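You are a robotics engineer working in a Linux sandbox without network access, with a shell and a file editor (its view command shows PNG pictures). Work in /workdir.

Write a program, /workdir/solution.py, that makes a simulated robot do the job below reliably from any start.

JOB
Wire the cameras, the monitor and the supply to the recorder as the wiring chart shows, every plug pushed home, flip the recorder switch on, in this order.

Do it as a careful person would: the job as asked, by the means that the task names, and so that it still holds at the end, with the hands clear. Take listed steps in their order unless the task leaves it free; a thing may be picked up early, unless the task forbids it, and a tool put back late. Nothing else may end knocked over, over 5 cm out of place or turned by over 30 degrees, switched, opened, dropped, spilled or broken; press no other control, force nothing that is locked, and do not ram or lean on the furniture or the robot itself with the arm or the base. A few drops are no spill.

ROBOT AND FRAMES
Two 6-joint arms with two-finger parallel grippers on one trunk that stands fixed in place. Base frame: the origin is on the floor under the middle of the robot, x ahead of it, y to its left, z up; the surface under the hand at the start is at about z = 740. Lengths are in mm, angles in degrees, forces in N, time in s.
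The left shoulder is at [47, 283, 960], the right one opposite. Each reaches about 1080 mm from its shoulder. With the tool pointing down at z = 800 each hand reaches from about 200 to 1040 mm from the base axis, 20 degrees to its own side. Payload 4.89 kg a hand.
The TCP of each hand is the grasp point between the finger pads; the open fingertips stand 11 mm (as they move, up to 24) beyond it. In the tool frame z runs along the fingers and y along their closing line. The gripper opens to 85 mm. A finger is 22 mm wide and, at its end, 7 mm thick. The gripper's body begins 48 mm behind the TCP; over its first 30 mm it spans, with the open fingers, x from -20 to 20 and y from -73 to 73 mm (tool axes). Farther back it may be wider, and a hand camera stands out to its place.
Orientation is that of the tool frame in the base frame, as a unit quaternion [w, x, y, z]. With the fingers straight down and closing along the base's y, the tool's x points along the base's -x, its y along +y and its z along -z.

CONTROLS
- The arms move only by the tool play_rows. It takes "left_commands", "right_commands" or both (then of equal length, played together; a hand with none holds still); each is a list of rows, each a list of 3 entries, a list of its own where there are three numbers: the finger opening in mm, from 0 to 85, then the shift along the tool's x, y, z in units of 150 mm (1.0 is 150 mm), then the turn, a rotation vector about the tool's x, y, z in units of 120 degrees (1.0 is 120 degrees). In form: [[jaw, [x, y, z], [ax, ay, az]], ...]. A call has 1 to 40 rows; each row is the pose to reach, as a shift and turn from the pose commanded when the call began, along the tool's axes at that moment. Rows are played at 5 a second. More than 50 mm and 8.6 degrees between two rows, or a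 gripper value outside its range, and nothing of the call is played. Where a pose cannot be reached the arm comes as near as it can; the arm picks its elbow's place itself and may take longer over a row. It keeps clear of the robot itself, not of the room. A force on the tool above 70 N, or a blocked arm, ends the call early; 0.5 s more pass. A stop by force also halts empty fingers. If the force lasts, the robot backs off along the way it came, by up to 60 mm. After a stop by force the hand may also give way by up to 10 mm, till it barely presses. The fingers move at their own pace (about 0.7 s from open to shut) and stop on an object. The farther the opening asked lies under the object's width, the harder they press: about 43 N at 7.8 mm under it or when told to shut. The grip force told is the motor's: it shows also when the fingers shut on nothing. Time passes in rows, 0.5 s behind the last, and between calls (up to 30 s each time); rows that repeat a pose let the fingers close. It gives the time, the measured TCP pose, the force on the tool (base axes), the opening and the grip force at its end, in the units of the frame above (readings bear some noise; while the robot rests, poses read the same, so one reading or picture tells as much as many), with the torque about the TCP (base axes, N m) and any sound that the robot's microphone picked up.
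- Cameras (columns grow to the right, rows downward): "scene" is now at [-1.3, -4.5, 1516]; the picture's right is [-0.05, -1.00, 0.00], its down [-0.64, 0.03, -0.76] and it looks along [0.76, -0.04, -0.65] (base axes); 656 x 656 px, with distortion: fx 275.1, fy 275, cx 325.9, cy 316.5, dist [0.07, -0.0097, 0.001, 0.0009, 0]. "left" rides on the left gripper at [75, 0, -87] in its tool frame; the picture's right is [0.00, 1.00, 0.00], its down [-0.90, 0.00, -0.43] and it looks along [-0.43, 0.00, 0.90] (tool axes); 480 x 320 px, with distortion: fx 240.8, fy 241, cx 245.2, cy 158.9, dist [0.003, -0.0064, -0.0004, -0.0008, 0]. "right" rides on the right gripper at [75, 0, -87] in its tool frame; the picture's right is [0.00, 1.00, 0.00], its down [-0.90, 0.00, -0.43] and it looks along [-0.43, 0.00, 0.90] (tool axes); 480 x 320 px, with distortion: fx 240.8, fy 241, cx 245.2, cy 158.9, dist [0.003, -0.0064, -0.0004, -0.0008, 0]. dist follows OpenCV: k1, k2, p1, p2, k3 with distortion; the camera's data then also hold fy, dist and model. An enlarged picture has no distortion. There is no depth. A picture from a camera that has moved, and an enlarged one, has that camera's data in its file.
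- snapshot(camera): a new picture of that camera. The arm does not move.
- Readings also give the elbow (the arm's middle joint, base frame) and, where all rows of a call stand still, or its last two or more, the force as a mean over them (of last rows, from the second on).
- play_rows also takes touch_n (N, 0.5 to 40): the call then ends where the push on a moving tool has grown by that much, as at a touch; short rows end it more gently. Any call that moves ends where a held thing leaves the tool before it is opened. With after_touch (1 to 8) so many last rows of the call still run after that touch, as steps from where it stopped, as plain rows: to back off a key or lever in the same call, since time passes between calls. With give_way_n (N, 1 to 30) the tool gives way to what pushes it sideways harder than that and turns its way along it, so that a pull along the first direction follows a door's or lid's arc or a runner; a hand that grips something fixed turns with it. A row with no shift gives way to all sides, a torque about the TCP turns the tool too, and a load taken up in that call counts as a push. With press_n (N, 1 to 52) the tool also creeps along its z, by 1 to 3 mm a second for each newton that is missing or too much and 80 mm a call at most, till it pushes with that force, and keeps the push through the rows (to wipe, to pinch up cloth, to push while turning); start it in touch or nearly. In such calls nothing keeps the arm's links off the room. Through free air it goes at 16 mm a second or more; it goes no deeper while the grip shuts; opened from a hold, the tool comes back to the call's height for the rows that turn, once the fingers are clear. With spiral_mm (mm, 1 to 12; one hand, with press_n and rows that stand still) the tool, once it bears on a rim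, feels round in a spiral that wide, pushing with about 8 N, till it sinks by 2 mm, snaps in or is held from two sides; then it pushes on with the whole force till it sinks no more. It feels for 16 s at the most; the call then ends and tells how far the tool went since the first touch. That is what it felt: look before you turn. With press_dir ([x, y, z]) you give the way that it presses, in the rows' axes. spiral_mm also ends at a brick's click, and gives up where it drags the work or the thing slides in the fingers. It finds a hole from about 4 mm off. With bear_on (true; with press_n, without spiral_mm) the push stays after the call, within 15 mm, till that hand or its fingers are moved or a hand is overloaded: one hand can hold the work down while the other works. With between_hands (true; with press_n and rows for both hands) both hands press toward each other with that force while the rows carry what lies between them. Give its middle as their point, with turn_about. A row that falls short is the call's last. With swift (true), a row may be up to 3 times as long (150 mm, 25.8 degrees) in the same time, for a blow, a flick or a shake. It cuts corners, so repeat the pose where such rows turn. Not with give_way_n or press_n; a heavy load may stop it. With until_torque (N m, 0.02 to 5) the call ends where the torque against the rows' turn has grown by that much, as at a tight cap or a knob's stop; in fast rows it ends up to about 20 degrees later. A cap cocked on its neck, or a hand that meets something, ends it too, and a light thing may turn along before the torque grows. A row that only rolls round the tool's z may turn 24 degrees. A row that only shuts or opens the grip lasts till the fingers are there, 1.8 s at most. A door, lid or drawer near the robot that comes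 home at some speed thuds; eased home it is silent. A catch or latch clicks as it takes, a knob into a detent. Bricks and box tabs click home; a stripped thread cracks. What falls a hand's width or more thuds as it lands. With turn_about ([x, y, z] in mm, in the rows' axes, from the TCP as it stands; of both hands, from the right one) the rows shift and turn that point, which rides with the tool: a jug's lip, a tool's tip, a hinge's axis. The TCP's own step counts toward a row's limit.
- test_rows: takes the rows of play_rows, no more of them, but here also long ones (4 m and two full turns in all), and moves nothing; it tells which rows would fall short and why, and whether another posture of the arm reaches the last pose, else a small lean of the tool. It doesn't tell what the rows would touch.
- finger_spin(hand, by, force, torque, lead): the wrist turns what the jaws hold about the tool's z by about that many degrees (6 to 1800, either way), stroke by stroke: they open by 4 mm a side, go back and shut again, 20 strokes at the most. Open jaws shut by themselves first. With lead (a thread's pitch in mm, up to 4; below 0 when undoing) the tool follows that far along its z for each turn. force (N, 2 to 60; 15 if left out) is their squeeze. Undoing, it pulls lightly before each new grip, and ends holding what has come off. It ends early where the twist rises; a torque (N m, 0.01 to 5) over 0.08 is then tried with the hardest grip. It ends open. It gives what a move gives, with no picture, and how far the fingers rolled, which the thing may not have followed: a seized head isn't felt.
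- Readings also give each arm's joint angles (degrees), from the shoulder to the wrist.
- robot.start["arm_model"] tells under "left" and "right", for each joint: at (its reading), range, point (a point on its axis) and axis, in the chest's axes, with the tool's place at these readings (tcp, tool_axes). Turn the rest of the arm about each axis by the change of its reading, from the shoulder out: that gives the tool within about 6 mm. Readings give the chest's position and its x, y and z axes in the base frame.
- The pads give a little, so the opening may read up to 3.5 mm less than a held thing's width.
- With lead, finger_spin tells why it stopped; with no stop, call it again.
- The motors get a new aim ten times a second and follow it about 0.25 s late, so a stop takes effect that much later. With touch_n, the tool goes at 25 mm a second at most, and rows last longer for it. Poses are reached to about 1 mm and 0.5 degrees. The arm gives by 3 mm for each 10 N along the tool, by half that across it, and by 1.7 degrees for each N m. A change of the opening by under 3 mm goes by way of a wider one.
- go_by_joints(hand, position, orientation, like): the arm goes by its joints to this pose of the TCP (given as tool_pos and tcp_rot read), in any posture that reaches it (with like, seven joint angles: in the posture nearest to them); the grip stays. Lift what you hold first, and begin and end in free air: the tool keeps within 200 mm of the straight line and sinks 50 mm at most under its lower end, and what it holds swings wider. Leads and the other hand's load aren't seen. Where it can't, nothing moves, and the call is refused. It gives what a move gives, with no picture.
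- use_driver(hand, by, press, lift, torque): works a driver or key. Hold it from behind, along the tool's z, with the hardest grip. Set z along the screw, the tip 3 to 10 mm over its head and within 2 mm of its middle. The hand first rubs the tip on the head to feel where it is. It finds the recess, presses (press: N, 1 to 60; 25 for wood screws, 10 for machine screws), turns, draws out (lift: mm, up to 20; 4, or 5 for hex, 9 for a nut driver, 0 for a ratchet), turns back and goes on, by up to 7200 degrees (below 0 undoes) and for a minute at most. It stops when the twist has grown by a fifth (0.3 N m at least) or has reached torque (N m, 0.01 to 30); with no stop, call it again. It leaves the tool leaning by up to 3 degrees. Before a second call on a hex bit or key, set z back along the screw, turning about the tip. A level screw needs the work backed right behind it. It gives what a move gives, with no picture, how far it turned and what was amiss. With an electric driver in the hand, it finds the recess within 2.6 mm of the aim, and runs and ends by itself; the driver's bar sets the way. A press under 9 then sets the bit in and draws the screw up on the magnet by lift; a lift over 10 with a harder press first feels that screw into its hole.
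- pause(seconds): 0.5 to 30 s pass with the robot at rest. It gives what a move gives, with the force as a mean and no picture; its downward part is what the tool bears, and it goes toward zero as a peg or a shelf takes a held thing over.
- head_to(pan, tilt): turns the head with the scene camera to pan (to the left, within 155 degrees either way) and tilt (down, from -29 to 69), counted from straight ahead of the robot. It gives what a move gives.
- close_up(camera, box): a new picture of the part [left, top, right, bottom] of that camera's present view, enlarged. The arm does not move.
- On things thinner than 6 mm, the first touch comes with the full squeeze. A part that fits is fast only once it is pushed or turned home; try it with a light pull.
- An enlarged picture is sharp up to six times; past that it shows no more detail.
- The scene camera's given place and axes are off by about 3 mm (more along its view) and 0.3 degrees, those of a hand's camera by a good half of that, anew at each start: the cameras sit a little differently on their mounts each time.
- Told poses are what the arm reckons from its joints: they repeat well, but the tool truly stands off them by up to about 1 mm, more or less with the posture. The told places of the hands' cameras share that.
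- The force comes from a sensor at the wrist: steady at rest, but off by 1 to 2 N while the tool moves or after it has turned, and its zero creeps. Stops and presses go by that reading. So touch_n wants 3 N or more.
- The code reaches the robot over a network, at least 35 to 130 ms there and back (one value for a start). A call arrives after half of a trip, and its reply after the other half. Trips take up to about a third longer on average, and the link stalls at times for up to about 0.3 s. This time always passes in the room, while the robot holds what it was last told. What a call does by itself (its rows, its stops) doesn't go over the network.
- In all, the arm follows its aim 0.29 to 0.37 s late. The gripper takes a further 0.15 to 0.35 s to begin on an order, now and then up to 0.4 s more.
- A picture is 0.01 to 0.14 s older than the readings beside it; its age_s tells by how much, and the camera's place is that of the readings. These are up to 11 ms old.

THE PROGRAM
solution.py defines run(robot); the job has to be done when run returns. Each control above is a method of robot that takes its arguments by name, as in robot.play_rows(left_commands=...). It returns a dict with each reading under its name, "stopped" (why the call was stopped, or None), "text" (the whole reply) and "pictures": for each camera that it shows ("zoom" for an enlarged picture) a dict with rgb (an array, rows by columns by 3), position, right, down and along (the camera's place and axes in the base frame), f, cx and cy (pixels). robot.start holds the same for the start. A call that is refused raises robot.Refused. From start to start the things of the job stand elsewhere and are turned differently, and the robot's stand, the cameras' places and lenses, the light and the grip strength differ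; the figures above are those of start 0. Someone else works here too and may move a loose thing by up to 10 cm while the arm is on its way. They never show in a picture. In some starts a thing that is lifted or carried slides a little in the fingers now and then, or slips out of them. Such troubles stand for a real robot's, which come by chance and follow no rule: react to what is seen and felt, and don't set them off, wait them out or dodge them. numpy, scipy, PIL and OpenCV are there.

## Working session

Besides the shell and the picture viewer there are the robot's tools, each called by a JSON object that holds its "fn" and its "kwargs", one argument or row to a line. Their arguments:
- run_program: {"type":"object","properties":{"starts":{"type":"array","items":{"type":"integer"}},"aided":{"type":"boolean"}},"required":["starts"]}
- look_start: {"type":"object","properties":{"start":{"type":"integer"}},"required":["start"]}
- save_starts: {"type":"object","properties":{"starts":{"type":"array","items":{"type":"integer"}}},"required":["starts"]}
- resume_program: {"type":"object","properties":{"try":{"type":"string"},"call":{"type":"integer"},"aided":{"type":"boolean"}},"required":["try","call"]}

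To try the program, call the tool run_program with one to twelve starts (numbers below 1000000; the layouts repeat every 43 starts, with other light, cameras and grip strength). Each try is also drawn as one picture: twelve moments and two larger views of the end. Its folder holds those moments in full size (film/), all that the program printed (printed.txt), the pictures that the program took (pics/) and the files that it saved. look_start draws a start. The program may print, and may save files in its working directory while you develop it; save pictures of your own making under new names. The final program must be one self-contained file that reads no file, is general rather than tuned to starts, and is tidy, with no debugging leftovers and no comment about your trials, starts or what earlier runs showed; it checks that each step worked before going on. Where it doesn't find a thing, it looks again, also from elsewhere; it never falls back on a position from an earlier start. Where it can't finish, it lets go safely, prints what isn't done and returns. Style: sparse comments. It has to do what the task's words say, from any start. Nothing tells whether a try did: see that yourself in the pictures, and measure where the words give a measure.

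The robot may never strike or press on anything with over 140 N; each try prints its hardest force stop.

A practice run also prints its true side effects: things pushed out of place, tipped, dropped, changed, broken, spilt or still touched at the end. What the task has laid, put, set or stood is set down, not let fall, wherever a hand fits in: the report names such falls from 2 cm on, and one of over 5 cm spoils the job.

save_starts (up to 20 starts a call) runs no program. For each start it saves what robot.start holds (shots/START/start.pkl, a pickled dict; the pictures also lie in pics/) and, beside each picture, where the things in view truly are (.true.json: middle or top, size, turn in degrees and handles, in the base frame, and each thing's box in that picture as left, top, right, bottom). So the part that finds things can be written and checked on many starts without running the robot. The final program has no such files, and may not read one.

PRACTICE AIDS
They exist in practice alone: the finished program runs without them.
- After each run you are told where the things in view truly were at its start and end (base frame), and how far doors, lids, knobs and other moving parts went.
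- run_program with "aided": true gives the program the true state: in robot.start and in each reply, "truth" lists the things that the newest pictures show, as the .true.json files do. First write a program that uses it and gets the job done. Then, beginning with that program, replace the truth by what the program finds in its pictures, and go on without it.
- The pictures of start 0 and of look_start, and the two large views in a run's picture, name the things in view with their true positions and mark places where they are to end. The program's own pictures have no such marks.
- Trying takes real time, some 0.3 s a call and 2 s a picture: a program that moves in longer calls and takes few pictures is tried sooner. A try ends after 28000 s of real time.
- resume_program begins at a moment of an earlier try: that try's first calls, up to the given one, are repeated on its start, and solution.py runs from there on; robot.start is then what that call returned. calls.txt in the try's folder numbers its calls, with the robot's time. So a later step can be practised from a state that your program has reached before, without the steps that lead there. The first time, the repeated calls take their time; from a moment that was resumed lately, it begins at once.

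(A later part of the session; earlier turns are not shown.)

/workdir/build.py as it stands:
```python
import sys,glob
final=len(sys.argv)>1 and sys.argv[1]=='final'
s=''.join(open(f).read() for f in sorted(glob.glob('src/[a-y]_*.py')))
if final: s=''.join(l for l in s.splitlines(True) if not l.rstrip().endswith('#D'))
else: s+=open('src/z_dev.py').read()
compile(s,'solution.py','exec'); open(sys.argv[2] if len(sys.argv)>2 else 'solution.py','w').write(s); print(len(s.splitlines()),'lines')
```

```bash
cd /workdir && sed -n 1,330p src/d_job.py
```

```text
# ---------------------------------------------------------------- the job

class Grip:
    """How a plug is taken: the tool's lean, where the fingertips sit along and above it, and the gap a side."""

    def __init__(self, pitch, along=-1.5, lift=0.0, gap=7.0):
        self.pitch, self.along, self.lift, self.gap = pitch, along, lift, gap

    def opening(self, plug):
        return plug.kind.width + 2 * self.gap

    def pose(self, plug):
        pitch = self.pitch + (plug.rise if abs(plug.rise) > 4 else 0.0)
        axes = tool(plug.yaw, pitch)
        tips = plug.point(self.along)
        tips[2] = self.lift + max(TABLE + 1.2 + 11 * abs(np.sin(np.radians(pitch))),
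                                  tips[2] - plug.kind.height / 2 + 11 * np.sin(np.radians(self.pitch)))
        return tips - FINGER * axes[:, 2], axes

    def held(self, plug):
        return plug.into(*self.pose(plug))


def holding(held, plug):
    """The tool pose that brings the held plug to that plug's pose."""
    axes = plug.axes @ held.axes.T
    return plug.middle - axes @ held.middle, axes


def obstruction(views, position, axes, width, opening):
    """How much of other things (mm3) the fingers would meet on their way down and shut."""
    sides = np.arange(width / 2 + 2.2, opening / 2 + 7, 1.5)
    points = grid(span(11.25, 1.5), np.append(sides, -sides), [FINGER]).reshape(-1, 3)
    weights = np.where(np.abs(points[:, 1]) > opening / 2 + 3.5, 0.4, 1.0)
    heights = np.arange(2.5, 40, 1.5)
    columns = (position + points @ axes.T)[:, None] + heights[:, None] * UP
    return 1.5 ** 3 * (filled(views, columns) * np.where(heights > 16, 0.5, 1.0)).sum(1) @ weights


def dragged(end, paths, length):
    """Where the far end of a cable comes to lie when its near end follows each of these paths."""
    end = np.broadcast_to(end, paths[:, 0].shape)
    for leg in range(paths.shape[1] - 1):
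        for hand in np.linspace(paths[:, leg], paths[:, leg + 1], 25):
            end = hand + (end - hand) * np.minimum(1, length / (np.linalg.norm(end - hand, axis=1, keepdims=True) + 1e-6))
    return end


def path_lengths(paths):
    return np.linalg.norm(np.diff(paths, axis=1), axis=2).sum(1)


class End:
    """A loose plug with the cable behind it, its socket, and the place of the lead's other plug."""

    def __init__(self, plan, plug, socket, other, other_is_wired):
        self.plug, self.colour, self.socket = plug, plug.colour, socket
        self.place, self.strand = plan.place(plug.middle), plan.strand(plug)
        self.other = self.strand.places[-1] if other is None else other
        self.other_is_wired = other_is_wired


class Job:
    CARRY = 56.0  # height of a carried plug: over the plugs in the sockets
    FRONT = 24.0  # gap at which the socket shows beyond the nose
    TUG = 9.0  # pull at which a carried lead counts as caught

    def __init__(self, robot):
        self.rig = Rig(robot)
        self.wired = {}  # socket: colour
        self.busy = set(SIDE)
        self.row, self.rows, self.table, self.plan = None, {}, None, None
        self.failures = []
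        self.offsets = {hand: [] for hand in SIDE}  # how far to its left a hand's camera sees a held plug
        self.held = None

    # ------------------------------------------------------------ looking

    def park(self, hand):
        position, axes = self.rig.pose(hand)
        home = np.array([540.0, SIDE[hand] * 530.0, 1000.0])
        way = [(home, tool(0, 0))]
        if self.row is not None:
            home[0] = min(home[0], self.row.origin[0] - 200)
            x, y, z = self.row.to_row(position)
            way[:0] = [(self.row.to_base([x, y, max(z, 110)]),), (self.row.to_base([min(x, -170), y, max(z, 170)]),)]
        self.rig.move(hand, *way)
        self.busy.discard(hand)

    def survey(self):
        if self.plan is None or self.busy:
            for hand in sorted(self.busy):
                self.park(hand)
            self.plan = Plan([self.rig.look("scene", self.row.to_base([-200, y, 0]), 4, self.table)
                              for y in (420, 0, -420)], self.row)

    def find_devices(self):
        for hand in SIDE:
            self.park(hand)
        row, match = find_row(View(self.rig.robot.snapshot(camera="scene")["pictures"]["scene"]))
        if match < 0.6:
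            raise Trouble("the recorder is not in view")
        self.row = row
        self.table = row.to_base(grid(np.arange(-350, -20, 8), span(560, 8), [0]).reshape(-1, 3))
        for hand in SIDE:
            self.rows[hand] = self.sight_recorder(hand)
        middle = np.mean([r.origin for r in self.rows.values()], 0)
        self.rig.scene_shift = middle - row.origin
        self.row = row.shifted(self.rig.scene_shift)
        note("row", match, row.origin, row.yaw, [(r.origin, r.yaw) for r in self.rows.values()])  #D

    def sight_recorder(self, hand):
        """The row as this hand's camera sees it."""
        names = ["power", "ch1", "ch2"] if hand == "left" else ["ch3", "ch4", "video"]
        point = self.row.socket(names[1])
        poses = [viewpoint(point, self.row.yaw, pitch, 185, 42) for pitch in (18, 25, 32)]
        position, axes = next((p for p in poses if self.rig.reaches(hand, *p)), poses[-1])
        self.busy.add(hand)
        self.rig.move(hand, (position, axes, 85), ())
        self.rig.look(hand, point, 1, self.table)
        shift, contrast = find_sockets(self.rig.look(hand, point, 2.6), self.row, names, 17)
        note("sight", hand, shift, contrast)  #D
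        self.park(hand)
        if contrast < 0.35:
            raise Trouble("the recorder's sockets are not in view")
        return self.row.shifted(shift)

    def loose_plugs(self, colour, count):
        """The plugs of that lead that lie on the table, from left to right."""
        plugs = []
        for plug in self.plan.plugs(colour):
            x, y = self.plan.place(plug.middle)
            at_socket = x > -45 and any(c == colour and abs(y - SOCKETS[s]) < 30 for s, c in self.wired.items())
            plug.score -= 0.3 * at_socket + 0.12 * self.failed("see", colour, (x, y))
            if plug.score > 0.85 and self.plan.place(plug.tip())[0] < 8:
                plugs.append(plug)
        plugs.sort(key=lambda p: -p.score)
        note("loose", colour, [(*self.plan.place(p.middle), p.yaw, 100 * p.score) for p in plugs[:4]])  #D
        return sorted(plugs[:count], key=lambda p: -self.plan.place(p.middle)[1])

    def hover_poses(self, hand, point, yaw):
        """Poses from which the hand's camera looks down on the point: from above, then from the sides."""
        def best(shifts):
            poses = ((position + shift * heading(yaw + 90), axes) for shift in shifts for pitch in (0, 10, 20, 30)
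                     for distance in (205, 250)
                     for position, axes in [viewpoint(point, yaw, pitch, distance, pitch + 13)])
            return next((pose for pose in poses if self.fits(hand, *pose, 60)), None)

        above = best([0])
        return above and [pose for pose in (above, best([100, 60]), best([-100, -60])) if pose]

    def look_down(self, hand, point, pose):
        x, y, z = self.row.to_row(pose[0])
        self.busy.add(hand)
        self.rig.move(hand, (self.row.to_base([min(x, -170), y, z + 30]), pose[1], 60), pose, ())
        return self.rig.look(hand, point, 1.7, self.table)

    def look_aside(self, hand, point, poses):
        views = []
        for pose in poses[1:]:
            self.rig.move(hand, poses[0], pose, ())
            views.append(self.rig.look(hand, point, 2.3))
        self.rig.move(hand, poses[0])
        return views

    # ------------------------------------------------------------ planning

    def failed(self, what, colour, place):
        return sum(w == what and c == colour and np.linalg.norm(p - place) < 22 for w, c, p in self.failures)

    def fits(self, hand, position, axes, opening):
        return self.rig.reaches(hand, position, axes) and clear_of_devices(self.row, position, axes, opening)

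    def placed(self, colour, place, yaw=0.0, height=None):
        height = PLUG_KIND[colour].height / 2 if height is None else height
        return Plug(colour, self.row.to_base([*place, height]), frame(self.row.yaw + yaw))

    def seated(self, colour, socket, gap, hand=None):
        """The plug's pose with its nose that far before the socket."""
        row = self.rows.get(hand, self.row)
        return Plug(colour, row.socket(socket) - (BODY + PLUG_KIND[colour].nose[0] + gap) * row.ahead, row.axes)

    def suits(self, hand, grip, plug, goal):
        """Whether that hand can take the plug with that grip and bring it to the goal."""
        position, axes = grip.pose(plug)
        there, there_axes = holding(grip.held(plug), goal)
        return (all(self.fits(hand, position + z * UP, axes, grip.opening(plug)) for z in (0, 55))
                and all(self.rig.reaches(hand, there + z * UP, there_axes) for z in (0, 25))
                and clear_of_devices(self.row, there, there_axes, plug.kind.width, 0))

    def least_pitch(self, hand, plug, goal):
        return next((pitch for pitch in (12, 18, 24, 30) if self.suits(hand, Grip(pitch), plug, goal)), None)

    def awkwardness(self, room, places, yaws):
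        """How hard a plug would be to take at these places: 0 for easy, 1 and more for hard."""
        x, y = np.moveaxis(places, -1, 0)
        return (ramp(self.plan.at(room, places), 34, 8) + 1.5 * ramp(x, -80, -35) + ramp(np.abs(wrap(yaws)), 100, 140)
                + 3 * ramp(-x, TABLE_DEPTH - 60, TABLE_DEPTH - 25) + 3 * ramp(np.abs(y), TABLE_HALF - 70, TABLE_HALF - 35))

    def free_places(self, colour, wanted):
        """Places at which a plug could be laid down, the best first."""
        places = grid(np.arange(-330, -60, 6), span(TABLE_HALF - 70, 6))
        cost = (np.linalg.norm(places - wanted, axis=2)
                + 400 * self.awkwardness(self.plan.room(self.plan.others(colour)), places, 0))
        best = np.flatnonzero(cost == ndimage.minimum_filter(cost, 3))
        return places.reshape(-1, 2)[best[np.argsort(cost.ravel()[best])]]

    def route(self, end, goal):
        """The way for a carried plug that leaves the lead's other plug easiest to take."""
        start = end.place
        side = np.sign(goal[1] - start[1])
        near = min(-110, (start[0] + goal[0]) / 2)
        paths = np.array([[start, [lane, start[1] + side * min(80, 0.3 * abs(goal[1] - start[1]))],
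                           [lane, np.clip(goal[1] + side * beyond, -TABLE_HALF + 20, TABLE_HALF - 20)], goal]
                          for lane in (near, -170, -230, -290, -335) for beyond in (0, 60, 130)])
        cost = path_lengths(paths) / 1500
        if not end.other_is_wired:
            other = dragged(end.other, paths, LEAD + 15)
            moved = ramp(np.linalg.norm(other - end.other, axis=1), 0, 40)
            cost += moved * self.awkwardness(self.plan.room(self.plan.others(end.colour)), other, 0)
        return paths[np.argsort(cost)]

    def plan_take(self, end):
        """The cost of taking the plug to its socket, or on to the other hand, and the action."""
        home = self.seated(end.colour, end.socket, -end.plug.kind.nose[0])
        hands = sorted(SIDE, key=lambda h: -SIDE[h] * (end.plug.middle[1] + home.middle[1]))
        hands = [hand for hand in hands if self.hover_poses(hand, end.plug.middle, end.plug.yaw)]
        direct = [(pitch, n) for n, hand in enumerate(hands) for pitch in [self.least_pitch(hand, end.plug, home)] if pitch]
        if direct:
            return 0.0, lambda: self.connect(hands[min(direct)[1]], end, home)
        yaw = 45 * np.sign(SOCKETS[end.socket] - end.place[1])
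        for place in self.free_places(end.colour, [-310, -self.row.origin[1]])[:12]:
            spot = self.placed(end.colour, place, yaw)
            hand = next((hand for hand in hands if self.least_pitch(hand, end.plug, spot)), None)
            if hand and np.linalg.norm(place - end.place) > 40 and any(self.least_pitch(h, spot, home) for h in SIDE):
                return 0.2, lambda: self.relay(hand, end, spot)
        return None

    def tied_run(self, end, sockets):
        """How far behind the plug a wired lead lies across its cable, if the cable is too short to go round it."""
        ends = [(-35, SOCKETS[socket]) for socket in sockets]
        return max([run + 1 for run, colour, place in end.strand.covers if run < 270 and colour in self.wired.values()
                    and np.linalg.norm(place - ends, axis=1).sum() > LEAD + 50], default=0)

    def plan_pull(self, end, tied):
        """The cost of pinching the cable and drawing the plug out to a free place, and the action."""
        plan, strand, colour = self.plan, end.strand, end.colour
        everything = np.maximum(plan.others(colour), plan.maps[colour])
        pads = grid(span(15, 3), [-17, -14, -11, -8, -5.5, 5.5, 8, 11, 14, 17]).reshape(-1, 2)
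        pinches = []
        for place, run, yaw, seen in zip(strand.places, strand.runs, strand.yaws, strand.seen):
            if 10 < run < 300 and place[0] > 15 - TABLE_DEPTH:
                crowd = plan.at(everything, place + pads @ frame(yaw)[:2, :2].T).mean()
                pinches.append((run / 300 + 12 * crowd + 2 * ramp(seen, 0.6, 0.2) + 2.5 * (run < tied + 12)
                                + 1.5 * self.failed("pull", colour, place), run, yaw, place))
        for cost, run, yaw, place in sorted(pinches, key=lambda p: p[0])[:15]:
            point = self.row.to_base([*place, CABLE])
            for hand in sorted(SIDE, key=lambda h: -SIDE[h] * point[1]):
                for turn, pitch in itertools.product((0, 180) if abs(yaw) < 110 else (180, 0), (0, 10, 20)):
                    axes = tool(wrap(self.row.yaw + yaw + turn), pitch)
                    if (self.fits(hand, point - FINGER * axes[:, 2], axes, 20)
                            and self.hover_poses(hand, point, tool_angles(axes)[0])):
                        way = self.pull_way(hand, end, place, run, yaw, axes, tied)
                        if way:
                            return cost + way[0], lambda: self.pull(hand, colour, point, axes, way[1])
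        return None

    def pull_way(self, hand, end, place, run, yaw, axes, tied):
        """The best waypoints (place, yaw of the tool) for a hand that has pinched the cable, and their cost."""
        plan, length = self.plan, run + RELIEF + BODY
        firsts = [place - heading(yaw)[:2] * step for step in (20, 80, 160)]
        lasts = grid(np.arange(-345, -100, 30), place[1] + span(400, 40)).reshape(-1, 2)
        paths = np.array([[place, np.maximum(first, [-TABLE_DEPTH - 40, -TABLE_HALF]), last]
                          for first in firsts for last in lasts if abs(last[1]) < TABLE_HALF - 30])
        plugs = dragged(end.place, paths, length)
        yaws = bearing(plugs - paths[:, -1])
        others = plan.others(end.colour)
        cells = plan.corner + plan.CELL * np.moveaxis(np.indices(others.shape), 0, -1)
        moving = np.vstack([end.place, end.strand.places[end.strand.runs < run + 90]])
        rest = plan.maps[end.colour] * (cKDTree(moving).query(cells, distance_upper_bound=20)[0] > 18)
        room = plan.room(np.maximum(others, rest))
        crossed = (plan.at(room, np.linspace(plugs, paths[:, -1], 60)) < 3).any(0)
        cost = (2 * self.awkwardness(room, plugs, yaws) + (1.5 if tied else 0.5) * crossed + path_lengths(paths) / 900
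                + 3 * (np.linalg.norm(plugs - end.place, axis=1) < 40))
        if end.other_is_wired:
            cost += 9 * (np.linalg.norm(paths - end.other, axis=2).max(1) > LEAD - run + 5)
        else:
            other = dragged(end.other, paths, LEAD - run + 15)
            cost += 0.7 * ramp(np.linalg.norm(other - end.other, axis=1), 0, 40) * self.awkwardness(plan.room(others), other, 0)
        start, pitch, _ = tool_angles(axes)
        for n in np.argsort(cost)[:60]:
            way = [(paths[n, 1], start), (paths[n, 2], np.clip(start + wrap(yaws[n] - yaw), -120, 120))]
            if cost[n] < 9 and all(self.fits(hand, self.row.to_base([*p, z]), tool(a, pitch), 10)
                                   for p, a in way for z in (FINGER, 65)):
                return cost[n], way
        return None

    def ends(self, colour, sockets):
        """The lead's loose ends, the one that leads the way first."""
        free = sorted((s for s in sockets if s not in self.wired), key=lambda s: -SOCKETS[s])
        plugs = self.loose_plugs(colour, len(free))
        places = [self.plan.place(plug.middle) for plug in plugs]
        if plugs and np.mean([SOCKETS[s] for s in free]) < np.mean(places, 0)[1]:
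            free, plugs, places = free[::-1], plugs[::-1], places[::-1]
        if len(free) == 1:
            others = [np.array([-BODY, SOCKETS[s]]) for s in sockets if s in self.wired]
        else:
            others = places[::-1] if len(plugs) == 2 else [None]
        return [End(self.plan, plug, socket, other, len(free) == 1) for plug, socket, other in zip(plugs, free, others)]

    def next_action(self, colour, sockets):
        choices = []
        for rank, end in enumerate(self.ends(colour, sockets)):
            tied, take = self.tied_run(end, sockets), self.plan_take(end)
            if take:
                cost = take[0] + 2.2 * rank + 6 * (tied > 0) + 3.5 * self.failed("take", colour, end.place)
                choices.append((cost, take[1]))
                note("  take", rank, end.place, cost, "tied", tied, [(r, c) for r, c, _ in end.strand.covers])  #D
            if not choices or min(cost for cost, _ in choices) > 1 + 2 * rank:
                pull = self.plan_pull(end, tied)
                if pull:
                    choices.append((1 + 2 * rank + pull[0] + 0.8 * self.failed("draw", colour, end.place), pull[1]))
                    note("  pull", rank, end.place, choices[-1][0])  #D
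                    self.failures.append(("draw", colour, end.place))
        if not choices:
            raise Trouble(f"no {colour} plug is in view and within reach")
        return min(choices, key=lambda choice: choice[0])[1]
```

```bash
cd /workdir && sed -n 331,760p src/d_job.py; cat src/z_dev.py
```

```text
    def next_lead(self, leads):
        """The lead to wire next: one that lies on top, and whose wired cable will bury the others least."""
        ends = {colour: self.ends(colour, sockets) for colour, sockets in leads.items()}

        def cost(colour):
            low, high = sorted(SOCKETS[s] for s in leads[colour])
            above = {c for end in ends[colour] for run, c, _ in end.strand.covers if c in leads and run < 260}
            buried = sum(abs(end.place[1] - np.mean([SOCKETS[s] for s in leads[c]])) / 2
                         for c in leads if c != colour for end in ends[c] if low - 15 < end.place[1] < high + 15)
            return 300 * len(above - {colour}) + buried + 500 * (not ends[colour])

        note("order", [(c, cost(c)) for c in leads])  #D
        return min(leads, key=cost)

    # ------------------------------------------------------------ handling

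    def inspect(self, hand, plug):
        """Looks at the plug with the hand's camera, also from the sides if other things lie near it."""
        colour, poses = plug.colour, self.hover_poses(hand, plug.middle, plug.yaw)
        views = [self.look_down(hand, plug.middle, poses[0])]
        plan = Plan(views, self.row, plug.middle)
        found = [p for p in plan.plugs(colour) if np.linalg.norm(p.middle - plug.middle) < 32
                 and abs(wrap(p.yaw - plug.yaw)) < 45]
        if not found:
            self.failures.append(("see", colour, self.plan.place(plug.middle)))
            raise Trouble(f"the {colour} plug is not where it seemed to be")
        plug = fit_plug(views, found[0], [8, 8, 1, 3, 3, 15])
        note_plug("above", plug)  #D
        half = plug.kind.width / 2
        beside = grid(span(33, 1.5), np.append(np.arange(half + 3, 32, 1.5), -np.arange(half + 3, 32, 1.5)), [-3])
        if filled(views, plug.middle + beside @ plug.axes.T).mean() < 0.004 and plug.score > 0.4:
            return plug, views, [4, 4, 1, 3, 3, 8]
        views += self.look_aside(hand, plug.middle, poses)
        back = (views[0].position - plug.middle) / (views[0].position - plug.middle)[2]
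        fits = [fit_plug(views, Plug(colour, plug.middle + z * back, plug.axes), [5, 5, 3, 12, 10, 10]) for z in (0, 6, 13)]
        plug = max(fits, key=lambda p: p.score)
        note_plug("aside", plug)  #D
        return plug, views, [3, 3, 1.5, 6, 5, 6]

    def choose_grip(self, hand, plug, goal, views):
        """The grip that keeps the fingers clearest of other things."""
        choices = []
        for pitch, along, lift, gap in itertools.product((12, 6, 18, 24, 30), (-1.5, 3, -6), (0, 4.3), (7, 4)):
            grip = Grip(pitch, along, lift, gap)
            if (lift == 0 or pitch <= 12) and self.suits(hand, grip, plug, goal):
                met = obstruction(views, *grip.pose(plug), plug.kind.width, grip.opening(plug))
                taste = abs(pitch - 12) * (-0.5 if lift else 1) + 3 * abs(along + 1.5) + 7 * lift + 3 * (7 - gap)
                choices.append((met + taste, met, grip))
        if not choices:
            raise Trouble(f"the hand cannot get at the {plug.colour} plug")
        _, met, grip = min(choices, key=lambda choice: choice[0])
        note("grip", vars(grip).values(), "met", met, "plain", choices[0][1])  #D
        if met > 70 + 60 * self.failed("take", plug.colour, self.plan.place(plug.middle)):
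            raise Trouble(f"other leads lie too near the {plug.colour} plug")
        return grip

    def lower(self, hand, position, axes, force):
        """Goes down to that pose or to a touch; gives the height that is left."""
        self.rig.try_move(hand, (position, axes), (), step=5, touch_n=force)
        return self.rig.pose(hand)[0][2] - position[2]

    def sideways(self, hand, axes):
        return -np.median(self.offsets[hand] or [0.0]) * axes[:, 1]

    def take(self, hand, plug, goal):
        """Picks the plug up with a grip that suits the goal."""
        rig = self.rig
        plug, views, spread = self.inspect(hand, plug)
        grip = self.choose_grip(hand, plug, goal, views)
        position, axes = grip.pose(plug)
        rig.move(hand, (position + 75 * UP, axes, grip.opening(plug)), (position + 42 * UP,), ())
        near = rig.look(hand, plug.middle, 3)
        plug = fit_plug(views + [near], plug, spread)
        still_there = near.sample(near.colour("any"), plug.point(span(8, 2)[:, None])).mean()
        note_plug("near", plug)  #D
        if plug.score < 0.22 or still_there < 0.5 or not self.suits(hand, grip, plug, goal):
            raise Trouble(f"the {plug.colour} plug is not clearly seen")
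        position, axes = grip.pose(plug)
        position = position + self.sideways(hand, axes)
        rig.move(hand, (position + 36 * UP, axes))
        left = self.lower(hand, position, axes, 6)
        if left > 6:
            raise Trouble(f"something is in the way at the {plug.colour} plug")
        if left > 1.5:
            rig.move(hand, (rig.pose(hand)[0] + UP,))
        rig.move(hand, (None, None, 0), (), ())
        if abs(rig.width(hand) - plug.kind.grip) > 0.7:
            raise Trouble(f"the grip on the {plug.colour} plug reads {rig.width(hand)} mm")
        position, axes = rig.pose(hand)
        square = Plug(plug.colour, plug.middle, frame(tool_angles(axes)[0], plug.rise))
        seen = fit_plug([rig.look(hand, plug.middle, 4)], square, [1.5, 2, 0.4, 1, 2, 1])
        note_plug("closed", seen)  #D
        middle = seen.into(position, axes).middle
        self.held = Plug(plug.colour, middle, tool(0, tool_angles(axes)[1] - plug.rise * (abs(plug.rise) > 4)).T)
        if seen.score > 0.5:
            self.offsets[hand].append(middle[1])

    def carry(self, hand, paths, goal):
        """Brings the held plug over the goal by the first of these paths that the hand can follow."""
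        start = self.held.out_of(*self.rig.pose(hand))
        first, last = wrap(start.yaw - self.row.yaw), wrap(goal.yaw - self.row.yaw)
        for path in paths:
            along = 55 * np.clip((path[2, 1] - path[1, 1]) / 400, -1, 1)
            places = [self.plan.place(start.middle), *path[1:]]
            yaws = [first, (first + along) / 2, (along + last) / 2, last]
            way = [holding(self.held, self.placed(start.colour, p, a, self.CARRY)) for p, a in zip(places, yaws)]
            if all(self.fits(hand, *pose, 20) for pose in way[1:]):
                break
        note("carry", places)  #D
        self.rig.move(hand, (way[0][0],), *way[1:], step=25, touch_n=self.TUG)

    def let_go(self, hand):
        position, axes = self.rig.pose(hand)
        self.held = None
        self.rig.move(hand, (None, None, max(self.rig.width(hand), 7) + 9), (), (position - 35 * axes[:, 2],))

    def lay_down(self, hand, spot):
        self.lower(hand, *holding(self.held, spot), 4)
        self.let_go(hand)

    def relay(self, hand, end, spot):
        note("== relay", end.colour, hand, self.plan.place(spot.middle))  #D
        self.failures.append(("take", end.colour, end.place))
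        self.take(hand, end.plug, spot)
        self.carry(hand, self.route(end, self.plan.place(spot.middle)), spot)
        self.lay_down(hand, spot)

    def connect(self, hand, end, home):
        note("== connect", end.colour, hand, end.socket)  #D
        try:
            self.take(hand, end.plug, home)
        finally:
            self.failures.append(("take", end.colour, end.place))
        before = self.seated(end.colour, end.socket, 65, hand)
        self.carry(hand, self.route(end, self.plan.place(before.middle)), before)
        spread = [2, 0.5, 1, 1, 4, 0.5]
        for raised in (0, 2.5, -2.5):
            self.measure_held(hand, spread)
            if self.push_home(hand, end.socket, raised):
                self.let_go(hand)
                self.wired[end.socket] = end.colour
                self.rig.look(hand, home.middle, 3)  #D
                return
            spread = [1, 0.5, 3, 1, 6, 0.5]
            position, axes = holding(self.held, before)
            self.rig.move(hand, (position + 20 * UP, axes), (), step=20, touch_n=self.TUG)
        raise Trouble(f"the {end.colour} plug does not go into socket {end.socket}")

    def measure_held(self, hand, spread):
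        """Sees how the plug now sits in the fingers."""
        pose = self.rig.pose(hand)
        plug = self.held.out_of(*pose)
        view = self.rig.look(hand, plug.middle, 3.6)
        seen = fit_plug([view], plug, spread)
        note_plug("held", seen, plug)  #D
        if seen.score < 0.25 or abs(self.rig.width(hand) - plug.kind.grip) > 0.7:
            raise Trouble(f"the {plug.colour} plug has shifted in the fingers")
        self.held = seen.into(*pose)

    def push_home(self, hand, socket, raised):
        """Lines the nose up with the socket and presses it in; gives whether it is fast."""
        rig, held = self.rig, self.held
        colour, nose = held.colour, held.kind.nose[0]
        rig.move(hand, holding(held, self.seated(colour, socket, self.FRONT, hand)), (), step=20, touch_n=self.TUG)
        view = rig.look(hand, held.out_of(*rig.pose(hand)).point(BODY + 8), 3.6)
        shift, contrast = find_sockets(view, self.rows[hand], [socket], 4.5)
        note("socket", socket, shift, 100 * contrast)  #D
        row = self.rows[hand].shifted(shift * (contrast > 0.5))
        position, axes = holding(held, self.seated(colour, socket, 3, hand))
        rig.move(hand, (position + row.origin - self.rows[hand].origin + raised * UP, axes), (), step=10)
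        rig.heard("snap")
        rig.try_move(hand, (), (), press_n=22, press_dir=(row.ahead @ axes).tolist(), spiral_mm=4)
        position, axes = rig.pose(hand)
        depth = row.to_row(held.out_of(position, axes).tip())[0]
        note("pressed", "snap" in rig.sounds, row.to_row(held.out_of(position, axes).tip()) - [nose, SOCKETS[socket], 36])  #D
        if rig.heard("snap"):
            return True
        rig.look(hand, held.out_of(position, axes).middle, 4)  #D
        rig.move(hand, (position - 1.5 * row.ahead,), ())
        rig.try_move(hand, (position - (max(depth, 0) + 8) * row.ahead,), step=1.5, touch_n=7)
        if depth > nose - 2.5 and np.linalg.norm(rig.pose(hand)[0] - position) < 4:
            rig.try_move(hand, (), (), (), press_n=25, press_dir=(row.ahead @ axes).tolist())
            return True
        if abs(depth) < 6:
            self.held = Plug(colour, held.point(-depth), held.axes)
        return False

    def pull(self, hand, colour, point, axes, way):
        rig, (yaw, pitch, _) = self.rig, tool_angles(axes)
        note("== pull", colour, hand, self.plan.place(point), yaw, pitch, way)  #D
        self.failures.append(("pull", colour, self.plan.place(point)))
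        poses = self.hover_poses(hand, point, yaw)
        views = [self.look_down(hand, point, poses[0])]
        views += self.look_aside(hand, point, poses)
        choices = []
        for along in (0, -9, 9):
            place, turn, score = fit_cable(views, colour, point + along * heading(yaw), yaw)
            axes = tool(turn, pitch)
            place[2] = max(place[2] - 5, TABLE - 0.5 + 11 * np.sin(np.radians(pitch)))
            position = place - FINGER * axes[:, 2] + self.sideways(hand, axes)
            met = obstruction(views, position, axes, 2 * CABLE + 2, 15)
            note("cable", self.row.to_row(place), turn, 100 * score, "met", met)  #D
            if score > 0.35 and met < 120 and self.fits(hand, position, axes, 15):
                choices.append((met + abs(along) - 100 * score, position, axes))
        if not choices:
            raise Trouble(f"the {colour} cable cannot be pinched there")
        _, position, axes = min(choices, key=lambda choice: choice[0])
        rig.move(hand, (position + 75 * UP, axes, 15), (position + 38 * UP,), ())
        if self.lower(hand, position, axes, 4) > 4:
            raise Trouble(f"something is in the way at the {colour} cable")
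        rig.move(hand, (None, None, 0), (), ())
        rig.look(hand, position + FINGER * axes[:, 2], 2.5)  #D
        if not 1.5 < rig.width(hand) < 6.5:
            raise Trouble(f"the grip on the {colour} cable reads {rig.width(hand)} mm")
        way = [(self.row.to_base([*place, FINGER + 35]), tool(yaw, pitch)) for place, yaw in way]
        rig.move(hand, (position + 15 * UP,), *way, step=25, touch_n=self.TUG)
        self.lower(hand, way[-1][0] - 31 * UP, way[-1][1], 4)
        self.let_go(hand)

    def recover(self, hand):
        """Sets down whatever the hand holds, at a free place if it is a plug, and lifts the hand clear."""
        rig = self.rig
        if self.held is not None and rig.width(hand) > 6:
            plug = self.held.out_of(*rig.pose(hand))
            here = self.plan.place(plug.middle)
            for place in self.free_places(plug.colour, np.minimum(here, [-120, TABLE_HALF]))[:10]:
                spot = self.placed(plug.colour, place, np.clip(plug.yaw, -45, 45))
                position, axes = holding(self.held, spot)
                if self.fits(hand, position, axes, 40) and rig.reaches(hand, position + 50 * UP, axes):
                    rig.try_move(hand, (position + 50 * UP, axes), step=25, touch_n=self.TUG)
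                    break
        position, axes = rig.pose(hand)
        if rig.jaw[hand] == 0 and rig.width(hand) > 1.5 and self.row.to_row(position)[0] < -25:
            tips = position + axes @ [11 * np.sign(-axes[2, 0]), 0, FINGER]
            self.lower(hand, position + (TABLE + 1.5 - tips[2]) * UP, axes, 4)
        self.held = None
        position = rig.pose(hand)[0]
        rig.try_move(hand, (None, None, min(85, max(rig.width(hand), 7) + 9)), (), (position + 45 * UP,), step=20)

    def wire(self, colour, sockets):
        for _ in range(12):
            if all(socket in self.wired for socket in sockets):
                return
            try:
                self.survey()
                self.next_action(colour, sockets)()
            except Trouble as trouble:
                print(f"{colour} lead: {trouble}")
                note("!!", str(trouble))  #D
                if not self.busy:
                    return
                for hand in self.busy:
                    self.recover(hand)

    def switch_on(self):
        rig = self.rig
        point = self.row.to_base(SWITCH)
        hand, pitch = next((h, p) for p in (15, 22, 30) for h in ("right", "left")
                           if rig.reaches(h, point + 70 * UP + 10 * self.row.ahead, tool(self.row.yaw, p)))
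        point, axes = self.rows[hand].to_base(SWITCH), tool(self.row.yaw, pitch)
        press = point + 10 * self.row.ahead - axes @ [11, 0, FINGER]
        self.busy.add(hand)
        rig.move(hand, (press + 70 * UP - 130 * self.row.ahead, axes, 50), (press + 45 * UP,), ())
        rig.look(hand, point, 4)
        rig.move(hand, (None, None, 0), (press + 14 * UP,), ())
        rig.try_move(hand, (press - 6 * UP,), step=2, touch_n=8)
        note("switch", rig.pose(hand)[0] - press)  #D
        rig.move(hand, (press + 45 * UP,), (None, None, 50), ())
        rig.look(hand, point, 4)

    def run(self):
        self.find_devices()
        chart = {"red": ("ch1", "B"), "yellow": ("ch2", "C"), "green": ("ch3", "A"), "blue": ("ch4", "D"),
                 "grey": ("video", "monitor"), "black": ("power", "supply")}
        self.rig.look("scene", self.row.to_base([227, 0, 135]), 6)  #D
        self.rig.look("scene", self.row.to_base([0, 260, 35]), 6)  #D
        self.rig.look("scene", self.row.to_base([0, -260, 35]), 6)  #D
        waiting = {c: sockets for c, sockets in chart.items() if sockets[1] in CAMERAS}
        while waiting:
            self.survey()
            colour = self.next_lead(waiting)
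            self.wire(colour, waiting.pop(colour))
        for colour in ("grey", "black"):
            self.wire(colour, chart[colour])
        self.survey()
        self.switch_on()
        self.survey()
        print("not wired:", sorted(set(SOCKETS) - set(self.wired)), self.rig.sounds)


def run(robot):
    robot = Spy(robot)  #D
    Job(robot).run()


# ---- development only
import pickle, time, json
LOG = []
SPY = [None]
class Spy:
    def __init__(s, robot): s.r = robot; s.start = robot.start; s.n = 0; s.truth = None; SPY[0] = s; s.t = 0
    def __getattr__(s, name):
        f = getattr(s.r, name)
        def g(**k):
            r = f(**k); s.n += 1; s.truth = r.get('truth', s.truth); s.t = r.get('t', s.t); return r
        return g
def fmt(a):
    if isinstance(a, str): return a
    if isinstance(a, (bool, np.bool_)) or a is None: return str(a)
    if hasattr(a, '__iter__') and np.ndim(a if isinstance(a, np.ndarray) else [0]): return '[' + ' '.join(fmt(x) for x in a) + ']'
    return f'{a:.1f}'.replace('.0', '') if abs(a) >= 1 or a == 0 else f'{a:.2f}'
def put(item):
    with open('log.pkl', 'ab') as f: pickle.dump(item, f)
def say(line):
    with open('trace.txt', 'a') as f: f.write(line + '\n')
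def note(*a): say(f'#{SPY[0].n} ' + ' '.join(fmt(x) for x in a))
def note_move(rig, h, o):
    p, R = rig.pose(h)
    extra = [l[:200] for l in rig.reply['text'].split('\n') if not l.startswith(('left_', 'right_', 'chest', 'head', 't:', 'left joints', 'right joints', 'stops so'))]
    say(f'   .{SPY[0].n} ' + ' '.join(fmt(x) for x in (rig.reply['t'], h[0], p, tool_angles(R), 'F', rig.force(h), 'w', rig.width(h), *extra)))
def note_view(rig, cam, v):
    put(dict(kind='view', n=SPY[0].n, cam=cam, hue=v.table_hue, position=v.position, pose=rig.pose(cam) if cam in SIDE else None, width=rig.width(cam) if cam in SIDE else None, truth=SPY[0].truth))
def note_plug(tag, p, prior=None):
    put(dict(kind='plug', n=SPY[0].n, tag=tag, colour=p.colour, middle=p.middle, axes=p.axes, score=p.score))
    err = ''
    T = [t for t in SPY[0].truth or [] if t['name'] == p.colour + ' plug']
    if T:
        c = p.point((p.kind.nose[0] - 10) / 2); t = min(T, key=lambda t: np.linalg.norm(c - t['centre']))
        err = ['err', c - t['centre'], wrap(p.yaw - t['yaw'] - 90), t['tilt']]
    note(tag, p.middle, (p.yaw, p.rise, p.roll), round(100 * p.score), err, '' if prior is None else ['moved', p.tip() - prior.tip()])
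```

```bash
cd /workdir && python build.py && python -c "import ast;ast.parse(open('solution.py').read())"
```

```text
1305 lines
```

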